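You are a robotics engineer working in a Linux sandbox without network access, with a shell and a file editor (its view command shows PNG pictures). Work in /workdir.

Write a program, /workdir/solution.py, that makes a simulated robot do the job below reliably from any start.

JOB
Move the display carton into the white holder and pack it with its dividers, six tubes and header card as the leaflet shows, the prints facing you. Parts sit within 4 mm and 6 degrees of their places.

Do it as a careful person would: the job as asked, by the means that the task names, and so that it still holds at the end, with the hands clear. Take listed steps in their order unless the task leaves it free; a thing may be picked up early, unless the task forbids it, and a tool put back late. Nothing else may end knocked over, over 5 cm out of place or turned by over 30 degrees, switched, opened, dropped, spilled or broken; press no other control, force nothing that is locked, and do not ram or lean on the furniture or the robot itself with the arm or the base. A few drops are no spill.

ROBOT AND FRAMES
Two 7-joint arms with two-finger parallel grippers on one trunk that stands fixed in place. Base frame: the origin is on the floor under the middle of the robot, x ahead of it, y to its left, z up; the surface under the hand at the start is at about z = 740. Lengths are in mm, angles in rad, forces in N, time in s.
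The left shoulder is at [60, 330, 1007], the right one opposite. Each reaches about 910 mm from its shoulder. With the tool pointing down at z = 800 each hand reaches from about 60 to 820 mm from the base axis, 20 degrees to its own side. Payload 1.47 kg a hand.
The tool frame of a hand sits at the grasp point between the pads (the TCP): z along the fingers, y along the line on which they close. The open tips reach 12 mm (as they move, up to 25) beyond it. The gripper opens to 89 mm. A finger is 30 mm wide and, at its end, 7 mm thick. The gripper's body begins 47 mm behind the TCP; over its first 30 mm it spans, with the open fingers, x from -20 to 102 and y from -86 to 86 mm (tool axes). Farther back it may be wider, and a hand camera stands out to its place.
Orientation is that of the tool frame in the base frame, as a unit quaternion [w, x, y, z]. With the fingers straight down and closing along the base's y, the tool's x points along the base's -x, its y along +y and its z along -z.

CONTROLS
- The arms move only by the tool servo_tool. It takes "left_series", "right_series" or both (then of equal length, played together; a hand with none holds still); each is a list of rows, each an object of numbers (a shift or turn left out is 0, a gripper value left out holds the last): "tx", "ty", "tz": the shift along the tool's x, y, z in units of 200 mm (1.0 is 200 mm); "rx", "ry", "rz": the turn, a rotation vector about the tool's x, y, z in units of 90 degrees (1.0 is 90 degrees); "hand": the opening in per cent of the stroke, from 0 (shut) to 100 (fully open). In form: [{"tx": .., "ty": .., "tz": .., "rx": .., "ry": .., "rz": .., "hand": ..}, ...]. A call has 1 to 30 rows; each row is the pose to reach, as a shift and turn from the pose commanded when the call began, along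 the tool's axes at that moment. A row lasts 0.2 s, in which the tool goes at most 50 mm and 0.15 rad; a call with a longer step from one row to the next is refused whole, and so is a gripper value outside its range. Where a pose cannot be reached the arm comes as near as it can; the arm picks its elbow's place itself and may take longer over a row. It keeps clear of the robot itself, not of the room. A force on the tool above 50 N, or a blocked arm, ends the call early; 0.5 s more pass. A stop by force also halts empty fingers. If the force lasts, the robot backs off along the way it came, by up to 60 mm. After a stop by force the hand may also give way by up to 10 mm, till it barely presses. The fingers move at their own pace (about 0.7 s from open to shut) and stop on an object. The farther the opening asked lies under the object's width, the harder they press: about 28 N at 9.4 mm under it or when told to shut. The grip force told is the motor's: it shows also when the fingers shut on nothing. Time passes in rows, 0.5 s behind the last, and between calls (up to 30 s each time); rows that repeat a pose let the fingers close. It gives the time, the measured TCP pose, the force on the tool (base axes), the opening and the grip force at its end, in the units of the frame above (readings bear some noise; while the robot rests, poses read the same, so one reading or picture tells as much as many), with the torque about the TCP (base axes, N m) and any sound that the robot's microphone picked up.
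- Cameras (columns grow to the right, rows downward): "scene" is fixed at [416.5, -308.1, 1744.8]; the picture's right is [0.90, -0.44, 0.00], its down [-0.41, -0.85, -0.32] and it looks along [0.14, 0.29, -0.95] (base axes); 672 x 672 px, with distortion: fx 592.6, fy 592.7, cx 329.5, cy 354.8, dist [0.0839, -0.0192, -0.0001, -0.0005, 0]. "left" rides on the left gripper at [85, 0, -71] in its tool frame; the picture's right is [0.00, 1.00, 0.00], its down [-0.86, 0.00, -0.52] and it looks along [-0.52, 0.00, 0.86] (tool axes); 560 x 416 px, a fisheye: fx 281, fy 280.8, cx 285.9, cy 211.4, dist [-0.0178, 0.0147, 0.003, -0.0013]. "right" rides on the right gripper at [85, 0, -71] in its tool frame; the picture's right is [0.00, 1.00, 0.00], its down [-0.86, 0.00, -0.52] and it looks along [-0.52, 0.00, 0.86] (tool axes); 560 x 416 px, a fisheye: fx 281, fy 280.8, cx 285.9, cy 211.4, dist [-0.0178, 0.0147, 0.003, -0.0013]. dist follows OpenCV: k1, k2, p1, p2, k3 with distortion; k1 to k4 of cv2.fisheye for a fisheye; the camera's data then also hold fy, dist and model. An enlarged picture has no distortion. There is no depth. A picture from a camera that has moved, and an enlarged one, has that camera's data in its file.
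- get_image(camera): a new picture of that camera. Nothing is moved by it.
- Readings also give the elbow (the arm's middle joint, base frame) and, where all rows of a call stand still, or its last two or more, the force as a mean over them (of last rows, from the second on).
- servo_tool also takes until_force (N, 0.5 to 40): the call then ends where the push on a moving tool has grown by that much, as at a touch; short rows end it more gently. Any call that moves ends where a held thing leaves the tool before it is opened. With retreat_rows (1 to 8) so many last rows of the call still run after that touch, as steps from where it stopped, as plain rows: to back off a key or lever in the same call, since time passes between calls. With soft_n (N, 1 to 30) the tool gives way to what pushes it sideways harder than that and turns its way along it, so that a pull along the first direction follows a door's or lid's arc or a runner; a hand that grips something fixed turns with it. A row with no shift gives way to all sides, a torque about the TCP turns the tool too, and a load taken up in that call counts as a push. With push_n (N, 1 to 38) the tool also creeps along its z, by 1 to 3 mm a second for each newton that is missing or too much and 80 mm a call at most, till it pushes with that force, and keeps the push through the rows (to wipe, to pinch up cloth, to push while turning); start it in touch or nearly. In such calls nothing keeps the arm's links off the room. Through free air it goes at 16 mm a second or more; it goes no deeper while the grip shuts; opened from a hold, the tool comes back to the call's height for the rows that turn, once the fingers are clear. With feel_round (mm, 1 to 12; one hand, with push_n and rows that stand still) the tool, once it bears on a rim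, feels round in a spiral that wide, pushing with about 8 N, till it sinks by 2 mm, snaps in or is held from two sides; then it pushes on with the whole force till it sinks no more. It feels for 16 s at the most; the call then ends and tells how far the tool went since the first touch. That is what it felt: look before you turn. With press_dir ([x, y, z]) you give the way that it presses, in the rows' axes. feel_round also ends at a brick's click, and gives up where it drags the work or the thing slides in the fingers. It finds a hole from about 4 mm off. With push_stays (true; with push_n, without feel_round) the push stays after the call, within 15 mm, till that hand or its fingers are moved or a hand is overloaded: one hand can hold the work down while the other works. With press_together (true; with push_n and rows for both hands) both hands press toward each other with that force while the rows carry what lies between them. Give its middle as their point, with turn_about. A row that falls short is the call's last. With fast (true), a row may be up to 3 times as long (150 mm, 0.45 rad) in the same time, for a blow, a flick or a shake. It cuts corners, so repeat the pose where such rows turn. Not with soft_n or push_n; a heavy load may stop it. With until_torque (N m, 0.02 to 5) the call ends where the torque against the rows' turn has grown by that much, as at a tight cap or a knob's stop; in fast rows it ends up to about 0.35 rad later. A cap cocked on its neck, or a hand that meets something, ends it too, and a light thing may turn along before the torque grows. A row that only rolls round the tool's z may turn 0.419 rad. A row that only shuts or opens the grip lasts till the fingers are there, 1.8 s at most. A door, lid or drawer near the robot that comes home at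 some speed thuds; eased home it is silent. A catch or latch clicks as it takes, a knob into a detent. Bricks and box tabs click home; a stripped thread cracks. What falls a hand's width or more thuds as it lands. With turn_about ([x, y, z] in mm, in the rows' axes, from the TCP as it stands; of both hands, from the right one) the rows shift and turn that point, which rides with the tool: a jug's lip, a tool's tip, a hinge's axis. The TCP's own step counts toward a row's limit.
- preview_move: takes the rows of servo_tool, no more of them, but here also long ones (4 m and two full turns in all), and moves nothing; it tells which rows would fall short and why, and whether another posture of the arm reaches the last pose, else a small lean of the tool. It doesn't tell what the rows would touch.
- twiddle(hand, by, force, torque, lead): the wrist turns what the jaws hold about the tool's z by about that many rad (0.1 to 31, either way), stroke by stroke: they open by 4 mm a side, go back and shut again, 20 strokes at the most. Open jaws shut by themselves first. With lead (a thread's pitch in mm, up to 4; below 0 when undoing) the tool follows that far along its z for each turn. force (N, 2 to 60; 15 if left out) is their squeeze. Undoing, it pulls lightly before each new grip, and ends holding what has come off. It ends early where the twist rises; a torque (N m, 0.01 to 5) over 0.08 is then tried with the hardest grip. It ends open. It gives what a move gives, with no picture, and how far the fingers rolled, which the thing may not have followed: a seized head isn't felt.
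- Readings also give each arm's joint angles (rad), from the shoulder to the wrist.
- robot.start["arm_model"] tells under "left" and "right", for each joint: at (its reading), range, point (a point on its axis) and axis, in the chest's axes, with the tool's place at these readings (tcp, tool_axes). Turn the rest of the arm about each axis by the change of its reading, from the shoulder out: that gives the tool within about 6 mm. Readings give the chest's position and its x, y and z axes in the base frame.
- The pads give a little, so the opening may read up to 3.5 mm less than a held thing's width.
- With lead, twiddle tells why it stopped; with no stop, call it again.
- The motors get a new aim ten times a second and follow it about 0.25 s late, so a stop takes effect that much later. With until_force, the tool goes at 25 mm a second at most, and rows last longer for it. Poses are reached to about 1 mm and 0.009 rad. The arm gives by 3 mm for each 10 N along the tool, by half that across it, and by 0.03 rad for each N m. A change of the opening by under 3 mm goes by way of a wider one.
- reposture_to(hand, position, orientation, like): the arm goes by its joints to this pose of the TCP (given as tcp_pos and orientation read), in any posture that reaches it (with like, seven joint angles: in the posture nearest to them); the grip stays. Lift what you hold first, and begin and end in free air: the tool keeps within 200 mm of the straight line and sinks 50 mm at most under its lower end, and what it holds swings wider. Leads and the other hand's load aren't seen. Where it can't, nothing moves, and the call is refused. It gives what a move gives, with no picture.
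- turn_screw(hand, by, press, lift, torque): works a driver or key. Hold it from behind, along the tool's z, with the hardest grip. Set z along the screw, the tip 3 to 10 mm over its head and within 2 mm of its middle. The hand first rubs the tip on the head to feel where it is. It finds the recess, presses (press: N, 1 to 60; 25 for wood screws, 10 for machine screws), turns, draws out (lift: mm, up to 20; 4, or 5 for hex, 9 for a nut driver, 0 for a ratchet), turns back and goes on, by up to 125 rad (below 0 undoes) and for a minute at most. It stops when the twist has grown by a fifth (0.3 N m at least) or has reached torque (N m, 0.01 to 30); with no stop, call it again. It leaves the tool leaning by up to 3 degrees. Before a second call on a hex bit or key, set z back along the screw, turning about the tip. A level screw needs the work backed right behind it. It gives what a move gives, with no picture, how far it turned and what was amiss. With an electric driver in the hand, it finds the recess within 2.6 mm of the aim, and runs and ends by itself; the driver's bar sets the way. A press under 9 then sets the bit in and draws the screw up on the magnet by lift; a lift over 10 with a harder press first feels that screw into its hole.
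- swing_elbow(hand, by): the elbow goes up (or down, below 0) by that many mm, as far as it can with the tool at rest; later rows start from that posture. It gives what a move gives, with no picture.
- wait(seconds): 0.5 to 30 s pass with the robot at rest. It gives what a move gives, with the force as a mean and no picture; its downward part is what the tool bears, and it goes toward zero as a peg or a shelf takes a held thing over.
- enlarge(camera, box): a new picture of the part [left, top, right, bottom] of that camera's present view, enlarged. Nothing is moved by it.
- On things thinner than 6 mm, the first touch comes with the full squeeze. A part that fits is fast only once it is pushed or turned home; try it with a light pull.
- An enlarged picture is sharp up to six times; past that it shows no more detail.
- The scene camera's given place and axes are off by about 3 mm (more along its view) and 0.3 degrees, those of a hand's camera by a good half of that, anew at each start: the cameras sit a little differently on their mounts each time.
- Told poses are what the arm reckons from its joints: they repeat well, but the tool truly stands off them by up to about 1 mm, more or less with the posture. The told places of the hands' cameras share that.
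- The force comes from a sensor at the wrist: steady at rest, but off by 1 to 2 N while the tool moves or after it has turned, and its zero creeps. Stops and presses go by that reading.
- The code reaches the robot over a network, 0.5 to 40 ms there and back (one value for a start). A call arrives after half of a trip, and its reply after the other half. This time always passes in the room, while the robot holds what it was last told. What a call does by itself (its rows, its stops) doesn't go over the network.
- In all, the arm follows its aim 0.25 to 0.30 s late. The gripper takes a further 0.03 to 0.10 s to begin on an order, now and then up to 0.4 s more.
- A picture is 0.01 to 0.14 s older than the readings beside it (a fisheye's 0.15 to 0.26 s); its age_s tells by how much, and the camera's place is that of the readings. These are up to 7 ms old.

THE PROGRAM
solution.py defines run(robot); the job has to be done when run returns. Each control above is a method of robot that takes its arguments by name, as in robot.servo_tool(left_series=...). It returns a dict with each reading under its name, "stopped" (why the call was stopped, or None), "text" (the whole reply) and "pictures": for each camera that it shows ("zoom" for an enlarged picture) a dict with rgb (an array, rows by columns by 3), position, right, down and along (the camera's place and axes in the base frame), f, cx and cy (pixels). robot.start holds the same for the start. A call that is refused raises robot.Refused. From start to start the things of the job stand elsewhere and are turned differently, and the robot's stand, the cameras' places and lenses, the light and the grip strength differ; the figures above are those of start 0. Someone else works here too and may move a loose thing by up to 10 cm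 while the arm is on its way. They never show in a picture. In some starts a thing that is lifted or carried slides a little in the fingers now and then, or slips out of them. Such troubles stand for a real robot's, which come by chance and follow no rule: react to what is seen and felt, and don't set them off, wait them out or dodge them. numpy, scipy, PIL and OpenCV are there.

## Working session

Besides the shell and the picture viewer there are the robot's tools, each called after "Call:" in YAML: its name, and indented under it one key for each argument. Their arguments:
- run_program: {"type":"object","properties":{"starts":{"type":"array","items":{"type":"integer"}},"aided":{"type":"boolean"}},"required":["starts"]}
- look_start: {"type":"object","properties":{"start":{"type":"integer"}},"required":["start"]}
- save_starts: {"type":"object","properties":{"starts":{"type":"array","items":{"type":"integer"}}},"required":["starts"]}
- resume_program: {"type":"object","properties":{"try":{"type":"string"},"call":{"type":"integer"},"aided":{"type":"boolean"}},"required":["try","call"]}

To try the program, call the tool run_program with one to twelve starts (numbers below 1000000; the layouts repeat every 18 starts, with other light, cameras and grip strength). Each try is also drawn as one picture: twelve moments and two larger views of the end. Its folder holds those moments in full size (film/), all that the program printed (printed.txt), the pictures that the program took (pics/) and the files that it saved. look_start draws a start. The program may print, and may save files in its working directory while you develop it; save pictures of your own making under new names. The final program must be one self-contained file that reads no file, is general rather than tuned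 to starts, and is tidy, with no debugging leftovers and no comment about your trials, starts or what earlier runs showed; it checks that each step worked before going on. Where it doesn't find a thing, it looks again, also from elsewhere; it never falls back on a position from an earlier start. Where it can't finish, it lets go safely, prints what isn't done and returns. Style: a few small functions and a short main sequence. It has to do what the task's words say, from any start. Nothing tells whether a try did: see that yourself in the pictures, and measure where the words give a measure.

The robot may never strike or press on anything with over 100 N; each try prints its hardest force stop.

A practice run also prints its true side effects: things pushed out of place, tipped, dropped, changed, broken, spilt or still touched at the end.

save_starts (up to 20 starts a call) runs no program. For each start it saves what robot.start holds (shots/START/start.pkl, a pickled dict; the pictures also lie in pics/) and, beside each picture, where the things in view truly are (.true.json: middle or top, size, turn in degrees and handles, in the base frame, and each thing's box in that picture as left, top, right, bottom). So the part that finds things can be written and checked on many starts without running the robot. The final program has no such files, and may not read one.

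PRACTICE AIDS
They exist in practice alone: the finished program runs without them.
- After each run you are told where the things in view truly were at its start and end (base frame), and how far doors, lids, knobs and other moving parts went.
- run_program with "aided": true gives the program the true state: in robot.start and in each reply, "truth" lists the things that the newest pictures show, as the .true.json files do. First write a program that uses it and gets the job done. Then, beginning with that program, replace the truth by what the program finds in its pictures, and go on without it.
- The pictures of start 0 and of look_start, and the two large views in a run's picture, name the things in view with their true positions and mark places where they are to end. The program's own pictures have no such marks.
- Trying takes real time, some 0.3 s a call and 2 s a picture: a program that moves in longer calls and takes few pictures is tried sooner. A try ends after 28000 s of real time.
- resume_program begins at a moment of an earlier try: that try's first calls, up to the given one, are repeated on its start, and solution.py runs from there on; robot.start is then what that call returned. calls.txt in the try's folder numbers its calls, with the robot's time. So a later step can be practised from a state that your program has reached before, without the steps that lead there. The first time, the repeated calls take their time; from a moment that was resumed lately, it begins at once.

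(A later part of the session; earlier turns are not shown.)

Call:
run_program:
  starts: [57]
  aided: true

```text
start 57: the program ran to its end; ended at 1256 s after 768 calls; force stops 0; side effects: none; picture: runs/010_start57/film.png
truly, at the start (base frame, mm): display carton middle [456.0, 107.0, 773.0], turned 53.0 degrees; long divider middle [700.0, 170.0, 770.0], turned -90.0 degrees; short divider middle [648.0, 216.0, 770.0], turned -90.0 degrees; short divider middle [648.0, 124.0, 770.0], turned -90.0 degrees; display tube middle [339.0, -211.0, 799.0], turned -67.0 degrees; display tube middle [452.0, -181.0, 799.0], turned 93.0 degrees; display tube middle [515.0, -269.0, 799.0], turned 164.0 degrees; display tube middle [482.0, -335.0, 799.0], turned -26.0 degrees; display tube middle [505.0, -429.0, 799.0], turned 22.0 degrees; display tube middle [728.0, -181.0, 799.0], turned 148.0 degrees; header card middle [753.0, 170.0, 831.0], turned -90.0 degrees
truly, at the end (base frame, mm): display carton middle [607.0, -100.0, 779.0], turned -90.0 degrees; long divider middle [605.0, -100.0, 773.0], turned -90.0 degrees; short divider middle [606.0, -124.0, 773.0], turned 0.0 degrees; short divider middle [605.0, -75.0, 773.0], turned 0.0 degrees; display tube middle [626.0, -50.0, 808.0], turned -89.0 degrees; display tube middle [584.0, -50.0, 808.0], turned 89.0 degrees; display tube middle [626.0, -100.0, 808.0], turned -89.0 degrees; display tube middle [586.0, -100.0, 808.0], turned 91.0 degrees; display tube middle [627.0, -149.0, 808.0], turned 90.0 degrees; display tube middle [585.0, -149.0, 808.0], turned -90.0 degrees; header card middle [646.0, -83.0, 855.0], turned -91.0 degrees
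header card: out of reach
header card: out of reach
header card: out of reach
header card: out of reach
header card: out of reach
header card: out of reach
header card: out of reach
header card: out of reach
header card: out of reach
header card: out of reach
header card: out of reach
header card: out of reach
header card: out of reach
header card: out of reach
Not done: header card
```

```bash
cd /workdir; cat runs/010_start57/dbg.txt | cut -c1-200
```

```text
[0 0s]    route left [1035, 1173]
[1 4s]    route right [1043, 1173]
[11 14s]    route left [1173, 1095]
[12 17s]    route right [1173, 1095]
[15 20s]    see#0 parcel ok [1.44] [925.2 329.7 740.4] y-1.6 t0.2 moved 1229.9/1.7 
[15 20s]    see#1 parcel ok [1.14] [ 918.3 -529.   739.9] y3.2 t0.6 moved 1292.7/3.2 
[15 20s]    see#2 leaflet ok [1.45] [924.9 -74.9 739.9] y-2.1 t0.1 moved 1186.6/2.1 
[15 20s]    see#3 tray ok [1.62] [ 625.6 -368.   739.4] y-0.0 t0.3 moved 1036.1/0.3 
[15 20s]    see#4 holder ok [1.49] [608.2 -98.6 739.7] y0.1 t0.2 moved 962.8/0.2 
[15 20s]    see#5 rack ok [1.01] [701.7 170.8 739.7] y-0.6 t0.4 moved 1033.8/0.7 
[15 20s]    see#6 carton ok [1.51, 1.37] [457.1 106.9 740.6] y142.8 t0.1 moved 876.9/142.8 ERR[ 1.1 -0.   0.6] y-0.2 t0.1
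[15 20s]    see#7 header card ok [1.5] [752.6 169.6 745.4] y-0.1 t1.3 moved 1074.2/1.4 ERR[ 1.5 -0.  -0.6] y-0.1 t0.3
[15 20s]    see#8 long divider ok [1.42] [701.4 170.  745.7] y-1.4 t0.4 moved 1037.9/1.5 ERR[ 1.6  0.1 -0.3] y-1.4 t0.4
[15 20s]    see#9 short divider ok [1.37, 1.53] [648.8 124.2 746.2] y-1.0 t0.4 moved 996.6/1.1 ERR[0.9 0.3 0.2] y-1.0 t0.4
[15 20s]    see#10 short divider ok [1.38] [649.6 215.7 745.8] y0.3 t0.4 moved 1012.4/0.5 ERR[ 1.8 -0.2 -0.2] y0.3 t0.4
[15 20s]    see#11 pink tube ok [1.37] [ 728.  -180.1  740.8] y59.7 t0.3 moved 1054.0/59.7 ERR[-0.2  0.8  0.8] y1.7 t0.3
[15 20s]    see#12 green tube ok [1.44] [ 480.5 -332.   740.7] y65.1 t0.5 moved 943.1/65.1 ERR[-1.9  2.8  0.7] y1.1 t0.5
[15 20s]    see#13 cream tube ok [1.38] [ 338.3 -209.9  739.6] y-157.5 t1.1 moved 839.5/157.5 ERR[-1.1  2.1 -0.4] y-0.5 t1.1
[15 20s]    see#14 pink tube ok [1.22] [ 506.9 -425.4  733.6] y-65.9 t0.6 moved 988.0/65.9 ERR[ 1.6  3.1 -6.4] y2.1 t0.6
[15 20s]    see#15 green tube ok [1.28] [ 514.6 -267.5  738.8] y-107.8 t0.5 moved 938.9/107.8 ERR[-1.   1.7 -1.2] y-1.8 t0.5
[15 20s]    see#16 cream tube ok [1.3] [ 450.3 -178.3  740. ] y-178.6 t1.4 moved 884.4/178.6 ERR[-1.1  4.  -0. ] y-1.6 t1.4
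[17 20s]    see#17 parcel ok [1.67] [925.3 329.9 740.5] y-1.6 t0.4 moved 0.2/0.3 
[17 20s]    see#18 parcel ok [1.19] [ 925.6 -524.4  739.9] y2.1 t0.9 moved 8.8/1.1 
[17 20s]    see#19 leaflet ok [1.51] [925.  -69.5 740.7] y-1.4 t0.4 moved 4.3/0.9 
[17 20s]    see#20 tray ok [1.72] [ 626.4 -369.4  738.8] y0.2 t0.3 moved 1.7/0.3 
[17 20s]    see#21 carton ok [1.47] [456.8 107.  740.6] y143.0 t0.1 moved 0.3/0.2 ERR[0.8 0.1 0.6] y-0.0 t0.1
[17 20s]    see#22 header card ok [1.66] [751.7 170.4 745.4] y-0.5 t1.3 moved 1.2/0.4 ERR[ 0.6  0.7 -0.6] y-0.5 t0.3
[17 20s]    see#23 long divider ok [1.4] [701.6 169.9 745.7] y-0.4 t0.4 moved 0.2/1.0 ERR[ 1.8 -0.  -0.3] y-0.4 t0.4
[17 20s]    see#24 short divider ok [1.61] [649.1 123.9 746.2] y0.4 t0.4 moved 0.4/1.4 ERR[1.2 0.  0.2] y0.4 t0.4
[17 20s]    see#25 short divider ok [1.51] [648.7 215.8 745.8] y0.8 t0.4 moved 0.9/0.4 ERR[ 0.9 -0.1 -0.2] y0.8 t0.4
[17 20s]    see#26 pink tube ok [1.32] [ 727.9 -179.4  741. ] y58.5 t0.6 moved 1.4/1.3 ERR[-0.5  2.1  1. ] y0.5 t0.6
[17 20s]    see#27 green tube ok [1.39] [ 484.5 -330.8  740.8] y62.4 t1.3 moved 3.7/2.8 ERR[1.7 3.2 0.8] y-1.6 t1.3
[17 20s]    see#28 cream tube ok [1.45] [ 339.3 -211.6  740.1] y-157.5 t2.3 moved 1.4/1.3 ERR[0.2 1.8 0. ] y-0.5 t2.3
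[17 20s]    see#29 pink tube ok [1.24] [ 507.7 -425.5  732.3] y-66.1 t1.5 moved 1.8/1.0 ERR[ 2.2  2.  -7.7] y1.9 t1.5
[17 20s]    see#30 green tube ok [1.3] [ 515.2 -268.5  739.7] y-106.7 t0.5 moved 2.1/1.3 ERR[-0.1  0.  -0.3] y-0.7 t0.5
[17 20s]    see#31 cream tube ok [1.32] [ 452.6 -180.8  740.2] y-176.9 t1.8 moved 2.5/2.0 ERR[0.4 2.  0.2] y0.1 t1.8
[17 20s] PLAN seat 0->0 right carton cost -20 w10 o36 [456.8 107.  740.6] y143.0 t0.1 -> [608.  -98.7 745.7] y0.1 t0.1 toolz [-0.0, -0.0, -1.0] [-0.0, 0.0, -1.0] cpu 0.8
[18 59s]    route right [1095, 877]
[24 64s]    see#32 carton ok [1.4, 0.93, 0.88] [457.2 106.5 740.6] y143.1 t0.1 moved 0.6/0.2 ERR[ 1.2 -0.4  0.6] y0.1 t0.1
[26 71s]    slide {'step': 4, 'touch': 5} off [0.3 0.4 0.5] 0.2 F [ 0.2 -0.1  0.1] gap 35.6
[28 75s]    route right [877, 882]
[31 78s]    see#33 carton ok [1.46, 0.85, 0.8] [609.8 -96.7 821.4] y-0.1 t0.7 moved 2.2/0.8 ERR[0.4 0.3 0.4] y-0.1 t0.7
[33 87s]    slide {'step': 2.5, 'touch': 10} off [0.8 0.7 3.4] 0.2 F [-1.2 -0.7  5.3] gap 9.7
[35 91s]    slide {'step': 8} off [-0.4 -0.2 -3.6] 0.0 F [ 0.1 -0.1 -0.3] gap 35.6
[37 91s]    see#34 carton ok [1.63] [609.  -97.8 746.2] y0.1 t0.3 moved 0.9/0.4 ERR[0.9 1.1 0.2] y0.1 t0.3
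[37 91s]    misfit 0 0.33
[37 91s] PLAN seat 1->1 left long divider cost 112 w3 o11 [701.6 169.9 745.7] y-0.4 t0.4 -> [607.  -97.8 749.2] y0.1 t0.3 toolz [0.15, -0.01, -0.99] [0.0, 0.0, -1.0] cpu 1.2
[37 91s]    route right [878, 1095]
[41 101s]    route left [1095, 949, 933, 878]
[49 109s]    see#35 long divider ok [1.51, 1.32] [701.4 172.4 745.7] y-0.1 t0.4 moved 2.5/0.2 ERR[ 1.5  2.5 -0.3] y-0.1 t0.4
[51 116s]    slide {'step': 4, 'touch': 5} off [-0.5  0.1 -0.6] 0.2 F [0.3 0.1 0.2] gap 11.2
[53 119s]    route left [877, 899, 899, 882]
[58 123s]    see#36 long divider ok [1.81] [608.9 -98.6 826.8] y0.2 t0.4 moved 2.8/0.3 ERR[1.8 1.3 0.8] y0.2 t0.4
[60 131s]    slide {'step': 2.5, 'touch': 10} off [ 0.4 -0.3  2.7] 0.4 F [-0.7  0.7  3. ] gap 2.9
[64 135s]    see#37 long divider ok [1.86] [606.9 -98.4 749.4] y-0.3 t0.1 moved 0.9/0.1 ERR[0.9 0.5 0.4] y-0.3 t0.1
[64 135s]    misfit 1 0.13
[64 135s] PLAN seat 2->2 left short divider cost 89 w3 o14 [649.1 123.9 746.2] y0.4 t0.4 -> [606.9 -73.5 749.3] y89.7 t0.3 toolz [-0.01, -0.0, -1.0] [0.0, 0.0, -1.0] cpu 1.3
[65 138s]    route left [876, 881]
[70 140s]    see#38 short divider ok [1.61] [649.9 126.9 746.2] y0.1 t0.4 moved 3.1/0.4 ERR[2.  3.  0.2] y0.1 t0.4
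[72 145s]    slide {'step': 4, 'touch': 5} off [ 0.1  0.1 -0.6] 0.2 F [ 0.3  0.  -0.3] gap 14.0
[74 149s]    route left [882, 937, 950, 949, 939, 884]
[81 156s]    see#39 short divider ok [1.83] [610.7 -71.7 825.4] y89.4 t0.4 moved 3.9/0.3 ERR[0.7 1.1 0.4] y0.4 t0.4
[84 157s]    see#40 short divider ok [1.82] [607.4 -74.5 826.4] y89.8 t0.7 moved 2.7/0.4 ERR[2.2 0.6 1.4] y-0.2 t0.7
[86 166s]    slide {'step': 2.5, 'touch': 10} off [ 0.6 -0.5  3.2] 0.3 F [-1.4  0.4  4.1] gap 2.9
[90 169s]    see#41 short divider ok [1.37, 0.72] [604.9 -72.8 749.4] y90.1 t0.3 moved 3.0/0.4 ERR[0.8 1.2 0.4] y0.1 t0.3
[90 169s]    misfit 2 0.09
[90 169s] PLAN seat 3->3 left short divider cost 92 w3 o14 [648.7 215.8 745.8] y0.8 t0.4 -> [ 604.9 -122.1  749.2] y90.0 t0.3 toolz [-0.0, -0.14, -0.99] [0.14, 0.0, -0.99] cpu 0.5
[90 169s]    route left [880, 881]
[95 175s]    see#42 short divider ok [1.49, 1.62] [648.7 214.4 745.2] y0.2 t1.3 moved 1.8/1.2 ERR[ 1.3 -1.7 -0.9] y0.2 t1.3
[97 181s]    slide {'step': 4, 'touch': 5} off [0.1 0.6 0.1] 0.1 F [-0.1  0.2 -0.2] gap 14.0
[99 185s]    route left [881, 936, 950, 949, 939, 884]
[106 192s]    see#43 short divider ok [1.8] [ 604.9 -120.9  825.1] y89.6 t0.6 moved 1.9/0.4 ERR[ 0.7  1.1 -0.9] y-0.4 t0.6
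[108 200s]    slide {'step': 2.5, 'touch': 10} off [ 0.3 -0.   0.7] 0.4 F [ 0.   0.1 -0.2] gap 2.9
[112 204s]    see#44 short divider ok [1.27, 0.41] [ 606.3 -122.7  749.6] y89.9 t0.2 moved 1.9/0.4 ERR[1.3 0.3 0.6] y-0.1 t0.2
[112 204s]    misfit 3 0.26
[112 204s] PLAN seat 4->4 left cream tube cost -37 w10 o36 [ 339.3 -211.6  740.1] y-157.5 t2.3 -> [625.8 -48.6 749.4] y-179.8 t0.3 toolz [0.07, -0.2, -0.98] [0.0, -0.17, -0.99] cpu 2.5
[113 210s]    route left [884, 900, 929]
[119 213s]    see#45 cream tube ok [1.19, 1.33] [ 339.  -211.5  741. ] y-157.8 t0.5 moved 2.0/1.8 ERR[-0.1  0.1  1. ] y-0.8 t0.5
[121 220s]    slide {'step': 4, 'touch': 5} off [ 0.  -0.4 -0.4] 0.3 F [0.  0.1 0. ] gap 36.0
[123 224s]    route left [929, 984, 1000, 993, 938]
[129 230s]    see#46 cream tube ok [1.3, 1.31] [626.1 -46.6 825.5] y-178.5 t0.5 moved 1.8/1.2 ERR[0.3 0.9 0.5] y0.5 t-0.5
[131 239s]    slide {'step': 2.5, 'touch': 5} off [0.1 0.2 1.3] 0.2 F [0.2 0.2 1.2] gap 10.4
[135 243s]    see#47 cream tube ok [1.17, 1.22] [617.6 -52.6 749.4] y179.5 t5.3 moved 4.0/5.6 ERR[-3.3 -1.8  0.2] y0.5 t5.3
[135 243s]    misfit 4 0.93
[135 243s] PLAN seat 4->4 right cream tube cost -37 w10 o36 [617.6 -52.6 749.4] y179.5 t5.3 -> [625.9 -48.6 749.4] y-179.8 t0.3 toolz [-0.09, -0.03, -1.0] [0.0, 0.0, -1.0] cpu 1.1
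[135 243s]    route left [939, 1095]
[139 255s]    route right [1094, 938]
[145 260s]    see#48 cream tube ok [1.28, 1.31] [625.3 -47.2 751. ] y178.8 t0.4 moved 5.1/4.9 ERR[-0.3  1.9  2. ] y-0.2 t0.4
[147 267s]    slide {'step': 4, 'touch': 5} off [-0.1  0.1  0.2] 0.3 F [ 0.2  0.1 -0.1] gap 36.0
[149 271s]    route right [940, 995, 993, 938]
[154 275s]    see#49 cream tube ok [1.36, 1.31] [627.  -49.3 824.2] y179.4 t0.2 moved 1.8/0.8 ERR[0.8 1.7 0.2] y-0.6 t0.2
[156 286s]    slide {'step': 2.5, 'touch': 5} off [0.6 0.6 2.4] 0.3 F [-0.9 -0.6  3.8] gap 9.7
[158 290s]    slide {'step': 8} off [-0.3 -0.1 -2.5] 0.1 F [ 0.   0.  -0.1] gap 35.6
[160 290s]    see#50 cream tube ok [1.21, 1.2] [626.9 -50.3 751. ] y-179.8 t1.0 moved 1.8/1.3 ERR[ 0.7 -0.2  2. ] y-0.8 t1.0
[160 290s]    misfit 4 0.52
[160 290s] PLAN seat 5->5 right green tube cost -38 w10 o36 [ 515.2 -268.5  739.7] y-106.7 t0.5 -> [626.1 -97.6 749.3] y0.4 t0.3 toolz [0.01, 0.01, -1.0] [0.0, 0.0, -1.0] cpu 3.0
[160 290s]    route right [937, 929]
[165 299s]    see#51 green tube ok [1.21, 1.19] [ 515.  -267.3  741.6] y-108.3 t2.5 moved 2.7/3.0 ERR[1.9 0.  1.5] y-2.3 t2.5
[167 306s]    slide {'step': 4, 'touch': 5} off [-0.4 -0.6 -0.4] 0.5 F [ 0.1 -0.1 -0.1] gap 35.6
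[169 310s]    route right [930, 949, 950, 938]
[174 316s]    see#52 green tube ok [1.26, 1.26] [628.  -95.1 825.2] y-0.7 t1.9 moved 1.2/2.1 ERR[0.2 2.1 0.1] y-0.7 t-1.1
[177 319s]    see#53 green tube ok [1.24, 1.22] [626.7 -96.5 824.8] y1.6 t1.2 moved 1.1/1.7 ERR[1.6 2.3 0.8] y-0.4 t0.2
[179 329s]    stopped: stopped in row 30 (right hand): the force on the tool changed by as much as was asked; the commanded pose now lies on the row's line, as far along as 
[179 329s]    slide {'step': 2.5, 'touch': 5} off [ 1.3 -0.   6.4] 0.3 F [0.3 0.2 0.1] gap 8.6
[182 331s]    see#54 green tube ok [1.23, 1.22] [625.  -98.7 820.8] y-0.4 t0.7 moved 4.0/1.3 ERR[1.4 0.8 0.8] y-0.4 t-0.3
[185 334s]    see#55 green tube ok [1.27, 1.29] [626.  -97.9 825. ] y0.3 t0.7 moved 0.9/0.5 ERR[0.6 1.7 1. ] y-0.7 t0.7
[187 343s]    slide {'step': 2.5, 'touch': 5} off [0.3 0.6 2.4] 0.2 F [-0.4  0.   3.8] gap 8.6
[189 348s]    slide {'step': 8} off [-0.8 -0.1 -2.9] 0.0 F [-0.1  0.   0.1] gap 36.0
[191 348s]    see#56 green tube ok [1.12, 1.11] [626.  -97.8 750.1] y1.0 t0.3 moved 0.6/0.8 ERR[1.1 1.5 1.1] y-0.0 t0.3
[191 348s]    misfit 5 0.21
[191 348s] PLAN seat 6->6 right pink tube cost -37 w10 o36 [ 507.7 -425.5  732.3] y-66.1 t1.5 -> [ 626.4 -146.4  749.2] y0.4 t0.3 toolz [0.01, 0.03, -1.0] [0.0, 0.0, -1.0] cpu 1.0
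[191 348s]    route right [939, 921]
[196 352s]    see#57 pink tube ok [1.08, 1.29] [ 505.  -427.7  745.2] y-68.3 t0.5 moved 13.1/2.8 ERR[0.5 1.1 5.2] y-0.3 t0.5
[196 352s]    low [('green tube', 0.38, 1228)]  []
[196 352s] PLAN seat 6->6 right pink tube cost -37 w10 o36 [ 505.  -427.7  745.2] y-68.3 t0.5 -> [ 626.4 -146.4  749.2] y0.4 t0.3 toolz [-0.01, 0.0, -1.0] [0.0, 0.0, -1.0] cpu 1.5
[196 352s]    route right [921, 934]
[201 357s]    see#58 pink tube ok [1.22, 1.29] [ 505.6 -426.2  748.8] y-68.6 t1.4 moved 4.3/1.0 ERR[2.  2.8 8.8] y-0.6 t1.4
[203 364s]    slide {'step': 4, 'touch': 5} off [-0.2 -0.2  0.1] 0.4 F [0.1 0.  0.1] gap 36.0
[205 368s]    route right [937, 950, 950, 938]
[210 374s]    see#59 pink tube ok [1.31, 1.32] [ 629.9 -146.7  818.4] y0.4 t1.6 moved 7.6/1.3 ERR[1.7 1.3 1.4] y0.4 t-0.4
[213 377s]    see#60 pink tube ok [1.34, 1.33] [ 626.9 -145.6  825. ] y0.9 t0.6 moved 1.4/0.7 ERR[1.3 2.  2. ] y0.9 t-0.4
[215 386s]    stopped: stopped in row 30 (right hand): the force on the tool changed by as much as was asked; the commanded pose now lies on the row's line, as far along as 
[215 386s]    slide {'step': 2.5, 'touch': 5} off [0.4 0.4 3.3] 0.1 F [-0.1 -0.2  0.4] gap 7.6
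[219 390s]    see#61 pink tube ok [1.11, 1.18] [ 623.1 -146.4  750.9] y0.5 t1.5 moved 3.5/1.7 ERR[-1.7  4.2  1.9] y0.5 t1.5
[219 390s]    misfit 6 0.94
[219 390s] PLAN seat 6->6 right pink tube cost -29 w10 o36 [ 623.1 -146.4  750.9] y0.5 t1.5 -> [ 626.5 -146.4  749.2] y0.4 t0.3 toolz [-0.0, -0.03, -1.0] [0.0, 0.0, -1.0] cpu 0.8
[219 390s]    route right [945, 940]
[224 394s]    see#62 pink tube ok [1.09, 1.26] [ 620.7 -137.4  750.9] y-0.9 t4.0 moved 3.8/5.6 ERR[-2.8  7.8  1.8] y-0.9 t4.0
[226 402s]    slide {'step': 4, 'touch': 5} off [-0.4 -0.4 -0.4] 0.3 F [ 0.1 -0.1  0.1] gap 35.6
[228 405s]    route right [939, 938]
[231 407s]    see#63 pink tube ok [1.19, 1.27] [ 631.9 -154.7  826. ] y-3.3 t5.3 moved 4.8/6.6 ERR[0.1 2.3 1.8] y-3.3 t0.3
[234 410s]    see#64 pink tube ok [1.26, 1.18] [ 625.7 -144.5  828. ] y4.3 t0.4 moved 3.2/3.9 ERR[0.1 5.4 4. ] y0.3 t0.4
[237 413s]    see#65 pink tube ok [1.31, 1.23] [ 627.5 -149.7  821.4] y0.2 t0.5 moved 5.0/0.3 ERR[1.  1.5 0.4] y0.2 t-0.5
[240 416s]    see#66 pink tube ok [1.35, 1.26] [ 627.3 -147.3  826.5] y0.5 t0.5 moved 2.2/0.2 ERR[2.  1.3 1.5] y0.5 t-0.5
[242 425s]    stopped: stopped in row 30 (right hand): the force on the tool changed by as much as was asked; the commanded pose now lies on the row's line, as far along as 
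[242 425s]    slide {'step': 2.5, 'touch': 5} off [ 0.9 -0.1  3.9] 0.2 F [-0.1 -0.1  0.4] gap 10.1
[246 429s]    see#67 pink tube ok [1.17, 1.28] [ 620.2 -135.5  751.7] y-0.9 t3.2 moved 9.7/3.3 ERR[-3.2  8.7  2.6] y-0.9 t3.2
[246 429s]    misfit 6 2.42
[246 429s] PLAN seat 6->6 right pink tube cost -19 w10 o36 [ 620.2 -135.5  751.7] y-0.9 t3.2 -> [ 626.5 -146.5  749.2] y0.4 t0.3 toolz [-0.03, 0.05, -1.0] [0.0, 0.0, -1.0] cpu 0.7
[246 429s]    route right [937, 940]
[251 433s]    see#68 pink tube ok [1.23, 1.1] [ 621.3 -135.6  752. ] y0.4 t2.3 moved 0.6/1.6 ERR[-2.9  9.1  2.9] y0.4 t2.3
[253 440s]    slide {'step': 4, 'touch': 5} off [0.2 0.2 0. ] 0.1 F [ 0.2 -0.1  0.1] gap 36.0
[255 444s]    route right [939, 938]
[258 446s]    see#69 pink tube ok [1.14, 1.29] [ 630.4 -156.7  825.1] y-0.8 t3.0 moved 8.1/3.3 ERR[0.5 1.8 1. ] y-0.8 t0.0
[261 448s]    see#70 pink tube ok [1.35, 1.35] [ 626. -144.  828.] y0.6 t0.4 moved 4.0/0.4 ERR[-0.2  3.6  5. ] y-0.4 t-0.6
[264 451s]    see#71 pink tube ok [1.28, 1.29] [ 627.7 -150.1  821.8] y-0.2 t0.6 moved 5.0/0.6 ERR[2.  0.1 1.8] y-1.2 t-0.4
[267 454s]    see#72 pink tube ok [1.3, 1.2] [ 626.9 -145.8  824.6] y1.0 t0.4 moved 1.0/0.8 ERR[1.5 1.  0.6] y-1.0 t-0.6
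[269 464s]    slide {'step': 2.5, 'touch': 5} off [0.2 0.  2.6] 0.4 F [-0.3  0.2  3.2] gap 9.7
[273 468s]    see#73 pink tube ok [1.09, 1.22] [ 623.4 -138.6  748.9] y0.3 t3.6 moved 5.0/3.8 ERR[-0.2  5.  -0.2] y-0.7 t3.6
[273 468s]    misfit 6 1.18
[273 468s] PLAN seat 6->6 right pink tube cost -33 w10 o36 [ 623.4 -138.6  748.9] y0.3 t3.6 -> [ 626.4 -146.4  749.2] y0.3 t0.3 toolz [-0.02, 0.06, -1.0] [0.0, 0.0, -1.0] cpu 1.1
[273 468s]    route right [938, 937]
[278 472s]    see#74 pink tube ok [1.15, 1.08] [ 624.6 -144.3  748.9] y-1.1 t0.8 moved 2.1/4.0 ERR[ 0.4  2.9 -0.1] y-2.1 t0.8
< truncated lines 155-258 >
...]
[505 834s]    see#114 pink tube ok [1.24, 1.24] [ 587.4 -148.1  827.3] y179.9 t2.5 moved 2.0/2.8 ERR[0.6 2.4 1.2] y-0.1 t-0.5
[508 837s]    see#115 pink tube ok [1.19, 1.17] [ 584.4 -144.8  827.5] y-179.7 t0.7 moved 3.9/0.4 ERR[-0.2  4.5  3.5] y-0.7 t-0.3
[511 840s]    see#116 pink tube ok [1.21, 1.24] [ 587.  -151.1  822.3] y-179.5 t0.2 moved 4.5/0.3 ERR[0.8 0.8 1.3] y-0.5 t-0.8
[514 843s]    see#117 pink tube ok [1.27, 1.25] [ 585.8 -146.1  824.8] y-179.4 t0.3 moved 0.9/0.1 ERR[1.6 0.7 0.8] y-0.4 t-0.7
[516 853s]    slide {'step': 2.5, 'touch': 5} off [1.  0.1 2.8] 0.2 F [-0.2  0.5  3. ] gap 10.4
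[520 857s]    see#118 pink tube ok [1.17, 1.25] [ 580.  -136.1  751.9] y179.6 t3.2 moved 9.2/3.4 ERR[-3.2  8.2  2.8] y-1.4 t3.2
[520 857s]    misfit 9 2.28
[520 857s] PLAN seat 9->9 right pink tube cost -16 w10 o36 [ 580.  -136.1  751.9] y179.6 t3.2 -> [ 585.5 -146.7  749. ] y-179.6 t0.3 toolz [-0.03, 0.05, -1.0] [0.0, 0.0, -1.0] cpu 0.8
[520 857s]    route right [934, 940]
[525 860s]    see#119 pink tube ok [1.19, 1.16] [ 583.4 -142.3  752.2] y-179.8 t0.9 moved 2.9/4.1 ERR[-1.8  5.7  3.2] y-0.8 t0.9
[527 868s]    slide {'step': 4, 'touch': 5} off [-0.6  0.4 -1.1] 0.2 F [-0.1  0.   0. ] gap 36.4
[529 872s]    route right [940, 938]
[532 873s]    see#120 pink tube ok [1.22, 1.22] [ 588.2 -151.4  824.3] y178.5 t1.5 moved 4.9/2.2 ERR[0.7 1.6 1.3] y-1.5 t-0.5
[535 877s]    see#121 pink tube ok [1.22, 1.22] [ 585.6 -146.8  825. ] y-178.9 t0.4 moved 0.5/0.8 ERR[1.3 1.9 0. ] y-0.9 t-0.6
[537 886s]    slide {'step': 2.5, 'touch': 5} off [0.2 0.9 2.5] 0.1 F [-0.7  0.1  3.3] gap 9.7
[541 890s]    see#122 pink tube ok [1.15, 1.23] [ 583.  -140.3  748.6] y-180.0 t2.7 moved 3.4/2.8 ERR[-0.7  4.2 -0.5] y-1.0 t2.7
[541 890s]    misfit 9 1.01
[541 890s] PLAN seat 9->9 right pink tube cost -19 w10 o36 [ 583.  -140.3  748.6] y-180.0 t2.7 -> [ 585.2 -146.6  749. ] y-179.6 t0.3 toolz [-0.02, 0.04, -1.0] [0.0, 0.0, -1.0] cpu 0.9
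[541 890s]    route right [937, 937]
[546 894s]    see#123 pink tube ok [1.19, 1.19] [ 580.7 -136.3  751.6] y-179.7 t2.9 moved 5.4/0.3 ERR[-2.8  8.2  2.5] y-0.7 t2.9
[548 902s]    slide {'step': 4, 'touch': 5} off [-0.1 -0.3 -0.5] 0.4 F [-0.1 -0.2  0. ] gap 35.6
[550 905s]    route right [941, 938]
[553 907s]    see#124 pink tube ok [0.98, 1.16] [ 589.8 -155.   825.4] y177.8 t3.4 moved 6.3/4.2 ERR[0.8 1.8 1.3] y-2.2 t0.4
[556 910s]    see#125 pink tube ok [1.2, 1.27] [ 585.  -146.9  824.4] y-176.6 t0.6 moved 1.2/2.9 ERR[1.9 1.5 0.4] y0.4 t-0.4
[559 914s]    see#126 pink tube ok [1.29, 1.3] [ 585.1 -146.8  824.2] y-179.5 t0.4 moved 0.8/0.5 ERR[0.9 1.6 1.2] y0.5 t-0.6
[561 924s]    stopped: stopped in row 30 (right hand): the force on the tool changed by as much as was asked; the commanded pose now lies on the row's line, as far along as 
[561 924s]    slide {'step': 2.5, 'touch': 5} off [ 0.7 -0.   2.9] 0.3 F [-0.2  0.1  0.3] gap 9.7
[565 928s]    see#127 pink tube ok [1.16, 1.09] [ 583.8 -144.4  749.8] y178.7 t0.5 moved 2.9/2.1 ERR[-0.7  3.9  0.8] y-1.3 t0.5
[565 928s]    misfit 9 0.72
[565 928s] PLAN seat 10->10 left header card cost 30 w2 o20 [751.7 170.4 745.4] y-0.5 t1.3 -> [650.7 -97.3 749.4] y0.3 t0.3 toolz [0.04, -0.5, -0.86] [0.01, -0.5, -0.87] cpu 1.8
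[565 928s]    route right [940, 1095]
[568 939s]    route left [1095, 1049, 1019, 955]
[576 949s]    see#128 header card ok [1.45, 1.5] [753.8 172.7 746. ] y-0.1 t0.8 moved 2.5/0.7 ERR[ 1.9  2.8 -0. ] y-0.1 t-0.2
[576 949s]    low [('short divider', 0.41, 449)]  []
[578 954s]    slide {'step': 4, 'touch': 5} off [-0.4  0.5 -3.5] 0.3 F [0.  0.1 0.4] gap 20.5
[580 957s]    route left [950, 1005, 1057, 1049, 999]
[586 962s]    see#129 header card ok [1.55, 1.63] [653.4 -98.1 828.5] y0.0 t0.9 moved 3.2/0.5 ERR[ 2.2  1.3 -1.6] y0.0 t0.9
[589 964s]    see#130 header card ok [1.64] [651.  -95.5 824.1] y0.4 t0.5 moved 1.8/0.4 ERR[ 2.3  3.  -1.9] y-0.6 t0.5
[591 970s]    stopped: stopped in row 16 (left hand): the force on the tool changed by as much as was asked; the commanded pose now lies on the row's line, as far along as t
[591 970s]    slide {'step': 2.5, 'touch': 10} off [ 1.5  0.1 50.4] 0.6 F [-0.3  0.2  1.9] gap 2.2
[594 971s]    see#131 header card ok [1.64] [ 649.5 -100.6  825.3] y0.2 t0.9 moved 0.7/0.6 ERR[ 1.5  3.7 -1.7] y0.2 t-0.1
[596 977s]    stopped: stopped in row 16 (left hand): the force on the tool changed by as much as was asked; the commanded pose now lies on the row's line, as far along as t
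[596 977s]    slide {'step': 2.5, 'touch': 10} off [ 1.1  1.6 50.9] 0.3 F [-0.3  0.8  1.5] gap 2.2
[599 978s]    see#132 header card ok [1.66] [652.3 -98.5 825.9] y0.1 t0.5 moved 2.5/0.6 ERR[ 2.4  2.6 -0.1] y0.1 t-0.5
[601 984s]    stopped: stopped in row 16 (left hand): the force on the tool changed by as much as was asked; the commanded pose now lies on the row's line, as far along as t
[601 984s]    slide {'step': 2.5, 'touch': 10} off [ 0.5  0.8 52.6] 0.8 F [ 0.4 -0.3  1.9] gap 2.2
[602 985s] MISHAP out of reach
[602 985s] LET GO
[603 987s]    stopped: stopped in row 4 (left hand): the force on the tool changed by as much as was asked; the commanded pose now lies on the row's line, as far along as th
[603 987s]    slide {'step': 5, 'touch': 4} off [  0.1  -0.3 232.3] 0.0 F [-0.1  0.   0.4] gap 2.2
[604 988s] SURVEY
[604 988s]    route left [972, 1027, 1169, 1173]
[608 996s]    route right [1094, 1173]
[611 998s]    route left [1173, 1095]
[612 1001s]    route right [1174, 1095]
[615 1004s]    low [('header card', 0.35, 33891)]  []
[615 1004s] PLAN seat 10->10 right header card cost -2 w2 o20 [650.1 -99.5 824.1] y0.1 t0.2 -> [650.9 -98.3 749.4] y-0.0 t0.3 toolz [0.0, -0.0, -1.0] [0.0, 0.0, -1.0] cpu 4.4
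[617 1013s]    route right [1095, 1035]
[623 1019s]    see#133 header card FAIL [0.73, 0.94] [655.5 -85.2 802.7] y0.3 t11.4 moved 29.8/11.3 ERR[-7.3 -0.9 31. ] y1.3 t-12.6
[623 1019s]    low [('long divider', 0.31, 1324), ('pink tube', 0.35, 1819), ('green tube', 0.37, 1976)]  []
[623 1019s]    see#134 header card FAIL [0.43] [754.9 168.3 745.3] y2.2 t1.4 moved 1075.5/2.5 ERR[110.7 251.7 -24.7] y3.2 t-22.6
[623 1019s]    see#135 header card FAIL [0.43] [754.9 168.3 745.3] y2.2 t1.4 moved 1075.5/2.5 ERR[110.7 251.7 -24.7] y3.2 t-22.6
[623 1019s]    see#136 header card FAIL [0.43] [754.9 168.3 745.3] y2.2 t1.4 moved 1075.5/2.5 ERR[110.7 251.7 -24.7] y3.2 t-22.6
[623 1019s] SURVEY
[624 1023s]    route right [1036, 1173]
[626 1027s]    route left [1094, 1173]
[629 1030s]    route right [1173, 1095]
[630 1033s]    route left [1173, 1095]
[633 1036s]    see#137 header card FAIL [0.5] [754.7 169.2 745.3] y0.5 t1.4 moved 1075.5/1.5 ERR[110.5 252.6 -24.7] y1.5 t-22.6
[633 1036s]    see#138 header card FAIL [0.5] [754.7 169.2 745.3] y0.5 t1.4 moved 1075.5/1.5 ERR[110.5 252.6 -24.7] y1.5 t-22.6
[633 1036s]    see#139 header card FAIL [0.5] [754.7 169.2 745.3] y0.5 t1.4 moved 1075.5/1.5 ERR[110.5 252.6 -24.7] y1.5 t-22.6
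[633 1036s]    route left [1095, 1011]
[635 1042s] MISHAP out of reach
[635 1042s] LET GO
[635 1042s] SURVEY
[635 1042s]    route left [1011, 1173]
[637 1045s]    route right [1094, 1173]
[640 1049s]    route left [1174, 1095]
[641 1052s]    route right [1174, 1095]
[644 1054s]    see#140 header card FAIL [0.43] [753.  168.6 745.4] y2.8 t1.4 moved 1074.3/3.1 ERR[108.9 251.9 -24.6] y3.8 t-22.6
[644 1054s]    see#141 header card FAIL [0.43] [753.  168.6 745.4] y2.8 t1.4 moved 1074.3/3.1 ERR[108.9 251.9 -24.6] y3.8 t-22.6
[644 1054s]    see#142 header card FAIL [0.43] [753.  168.6 745.4] y2.8 t1.4 moved 1074.3/3.1 ERR[108.9 251.9 -24.6] y3.8 t-22.6
[644 1054s] MISHAP out of reach
[644 1054s] LET GO
[644 1054s] SURVEY
[644 1054s]    route right [1094, 1173]
[645 1060s]    route left [1095, 1173]
[648 1062s]    route left [1173, 1095]
[649 1065s]    route right [1174, 1095]
[652 1068s]    see#143 header card FAIL [0.46] [754.6 167.9 745.4] y0.7 t1.4 moved 1075.3/1.5 ERR[110.4 251.3 -24.7] y1.7 t-22.6
[652 1068s]    see#144 header card FAIL [0.46] [754.6 167.9 745.4] y0.7 t1.4 moved 1075.3/1.5 ERR[110.4 251.3 -24.7] y1.7 t-22.6
[652 1068s]    see#145 header card FAIL [0.46] [754.6 167.9 745.4] y0.7 t1.4 moved 1075.3/1.5 ERR[110.4 251.3 -24.7] y1.7 t-22.6
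[652 1068s]    route left [1095, 1011]
[654 1074s] MISHAP out of reach
[654 1074s] LET GO
[654 1074s] SURVEY
[654 1074s]    route left [1011, 1173]
[656 1077s]    route right [1095, 1173]
[659 1080s]    route left [1172, 1095]
[660 1083s]    route right [1174, 1095]
[663 1086s]    see#146 header card FAIL [0.41] [753.8 167.6 745.4] y0.0 t1.4 moved 1074.7/1.4 ERR[109.7 251.  -24.6] y1.0 t-22.6
[663 1086s]    see#147 header card FAIL [0.41] [753.8 167.6 745.4] y0.0 t1.4 moved 1074.7/1.4 ERR[109.7 251.  -24.6] y1.0 t-22.6
[663 1086s]    see#148 header card FAIL [0.41] [753.8 167.6 745.4] y0.0 t1.4 moved 1074.7/1.4 ERR[109.7 251.  -24.6] y1.0 t-22.6
[663 1086s]    route left [1094, 1011]
[665 1091s] MISHAP out of reach
[665 1091s] LET GO
[665 1091s] SURVEY
[665 1091s]    route left [1011, 1173]
[667 1094s]    route right [1094, 1173]
[670 1097s]    route right [1173, 1095]
[671 1100s]    route left [1174, 1095]
[674 1103s]    see#149 header card FAIL [0.48] [754.9 167.4 745.4] y-0.0 t1.4 moved 1075.4/1.4 ERR[110.7 250.8 -24.7] y1.0 t-22.6
[674 1103s]    see#150 header card FAIL [0.48] [754.9 167.4 745.4] y-0.0 t1.4 moved 1075.4/1.4 ERR[110.7 250.8 -24.7] y1.0 t-22.6
[674 1103s]    see#151 header card FAIL [0.48] [754.9 167.4 745.4] y-0.0 t1.4 moved 1075.4/1.4 ERR[110.7 250.8 -24.7] y1.0 t-22.6
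[674 1103s]    route left [1094, 1011]
[676 1109s] MISHAP out of reach
[676 1109s] LET GO
[676 1109s] SURVEY
[676 1109s]    route left [1011, 1173]
[678 1112s]    route right [1095, 1173]
[681 1115s]    route left [1173, 1095]
[682 1118s]    route right [1174, 1095]
[685 1121s]    see#152 header card FAIL [0.5] [752.9 168.6 745.4] y2.1 t1.4 moved 1074.2/2.5 ERR[108.7 252.  -24.6] y3.1 t-22.6
[685 1121s]    see#153 header card FAIL [0.5] [752.9 168.6 745.4] y2.1 t1.4 moved 1074.2/2.5 ERR[108.7 252.  -24.6] y3.1 t-22.6
[685 1121s]    see#154 header card FAIL [0.5] [752.9 168.6 745.4] y2.1 t1.4 moved 1074.2/2.5 ERR[108.7 252.  -24.6] y3.1 t-22.6
[685 1121s]    route left [1095, 1011]
[687 1126s] MISHAP out of reach
[687 1126s] LET GO
[687 1126s] SURVEY
[687 1126s]    route left [1010, 1173]
[689 1130s]    route right [1095, 1173]
[692 1132s]    route left [1174, 1095]
[693 1135s]    route right [1174, 1095]
[696 1138s]    see#155 header card FAIL [0.45] [755.6 167.6 745.3] y0.6 t1.4 moved 1075.9/1.5 ERR[111.4 250.9 -24.7] y1.6 t-22.6
[696 1138s]    see#156 header card FAIL [0.45] [755.6 167.6 745.3] y0.6 t1.4 moved 1075.9/1.5 ERR[111.4 250.9 -24.7] y1.6 t-22.6
[696 1138s]    see#157 header card FAIL [0.45] [755.6 167.6 745.3] y0.6 t1.4 moved 1075.9/1.5 ERR[111.4 250.9 -24.7] y1.6 t-22.6
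[696 1138s]    route left [1095, 1011]
[698 1144s] MISHAP out of reach
[698 1144s] LET GO
[698 1144s] SURVEY
[698 1144s]    route left [1012, 1173]
[700 1148s]    route right [1096, 1173]
[703 1151s]    route left [1173, 1095]
[704 1154s]    route right [1172, 1095]
[707 1156s]    see#158 header card FAIL [0.47] [755.  167.6 745.3] y-0.1 t1.4 moved 1075.5/1.4 ERR[110.8 251.  -24.7] y0.9 t-22.6
[707 1156s]    see#159 header card FAIL [0.47] [755.  167.6 745.3] y-0.1 t1.4 moved 1075.5/1.4 ERR[110.8 251.  -24.7] y0.9 t-22.6
[707 1156s]    see#160 header card FAIL [0.47] [755.  167.6 745.3] y-0.1 t1.4 moved 1075.5/1.4 ERR[110.8 251.  -24.7] y0.9 t-22.6
[707 1156s]    route left [1095, 1011]
[709 1163s] MISHAP out of reach
[709 1163s] LET GO
[709 1163s] SURVEY
[709 1163s]    route left [1011, 1173]
[711 1167s]    route right [1095, 1173]
[714 1170s]    route left [1173, 1095]
[715 1173s]    route right [1174, 1095]
[718 1176s]    see#161 header card FAIL [0.48] [756.4 167.3 745.3] y1.2 t1.4 moved 1076.4/1.8 ERR[112.3 250.7 -24.7] y2.2 t-22.6
[718 1176s]    see#162 header card FAIL [0.48] [756.4 167.3 745.3] y1.2 t1.4 moved 1076.4/1.8 ERR[112.3 250.7 -24.7] y2.2 t-22.6
[718 1176s]    see#163 header card FAIL [0.48] [756.4 167.3 745.3] y1.2 t1.4 moved 1076.4/1.8 ERR[112.3 250.7 -24.7] y2.2 t-22.6
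[718 1176s]    route left [1094, 1011]
[720 1181s] MISHAP out of reach
[720 1181s] LET GO
[720 1181s] SURVEY
[720 1181s]    route left [1010, 1173]
[722 1184s]    route right [1095, 1173]
[725 1187s]    route left [1173, 1095]
[726 1190s]    route right [1174, 1095]
[729 1193s]    see#164 header card FAIL [0.48] [755.9 168.1 745.3] y0.4 t1.4 moved 1076.2/1.4 ERR[111.7 251.5 -24.7] y1.4 t-22.6
[729 1193s]    see#165 header card FAIL [0.48] [755.9 168.1 745.3] y0.4 t1.4 moved 1076.2/1.4 ERR[111.7 251.5 -24.7] y1.4 t-22.6
[729 1193s]    see#166 header card FAIL [0.48] [755.9 168.1 745.3] y0.4 t1.4 moved 1076.2/1.4 ERR[111.7 251.5 -24.7] y1.4 t-22.6
[729 1193s]    route left [1094, 1011]
[731 1198s] MISHAP out of reach
[731 1198s] LET GO
[731 1198s] SURVEY
[731 1198s]    route left [1010, 1173]
[733 1202s]    route right [1096, 1173]
[736 1204s]    route left [1173, 1095]
[737 1207s]    route right [1173, 1095]
[740 1210s]    see#167 header card FAIL [0.53] [755.3 169.4 745.3] y-0.9 t1.4 moved 1076.0/1.6 ERR[111.2 252.8 -24.7] y0.1 t-22.6
[740 1210s]    see#168 header card FAIL [0.53] [755.3 169.4 745.3] y-0.9 t1.4 moved 1076.0/1.6 ERR[111.2 252.8 -24.7] y0.1 t-22.6
[740 1210s]    see#169 header card FAIL [0.53] [755.3 169.4 745.3] y-0.9 t1.4 moved 1076.0/1.6 ERR[111.2 252.8 -24.7] y0.1 t-22.6
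[740 1210s]    route left [1094, 1011]
[742 1216s] MISHAP out of reach
[742 1216s] LET GO
[742 1216s] SURVEY
[742 1216s]    route left [1010, 1173]
[744 1219s]    route right [1095, 1173]
[747 1222s]    route left [1173, 1095]
[748 1224s]    route right [1172, 1095]
[751 1227s]    see#170 header card FAIL [0.45] [753.6 168.6 745.4] y3.4 t1.4 moved 1074.7/3.6 ERR[109.4 251.9 -24.6] y4.4 t-22.6
[751 1227s]    see#171 header card FAIL [0.45] [753.6 168.6 745.4] y3.4 t1.4 moved 1074.7/3.6 ERR[109.4 251.9 -24.6] y4.4 t-22.6
[751 1227s]    see#172 header card FAIL [0.45] [753.6 168.6 745.4] y3.4 t1.4 moved 1074.7/3.6 ERR[109.4 251.9 -24.6] y4.4 t-22.6
[751 1227s]    route left [1094, 1011]
[753 1234s] MISHAP out of reach
[753 1234s] LET GO
[753 1234s] SURVEY
[753 1234s]    route left [1010, 1173]
[755 1238s]    route right [1095, 1173]
[758 1241s]    route left [1172, 1095]
[759 1244s]    route right [1173, 1095]
[762 1246s]    see#173 header card FAIL [0.45] [753.9 167.9 745.4] y0.2 t1.4 moved 1074.8/1.4 ERR[109.8 251.2 -24.6] y1.2 t-22.6
[762 1246s]    see#174 header card FAIL [0.45] [753.9 167.9 745.4] y0.2 t1.4 moved 1074.8/1.4 ERR[109.8 251.2 -24.6] y1.2 t-22.6
[762 1246s]    see#175 header card FAIL [0.45] [753.9 167.9 745.4] y0.2 t1.4 moved 1074.8/1.4 ERR[109.8 251.2 -24.6] y1.2 t-22.6
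[762 1246s]    route left [1095, 1011]
[764 1252s] MISHAP out of reach
[764 1252s] LET GO
[764 1252s] LET GO
[764 1252s]    route left [1010, 1095]
[768 1256s] END wall 1435 cpu 345
```

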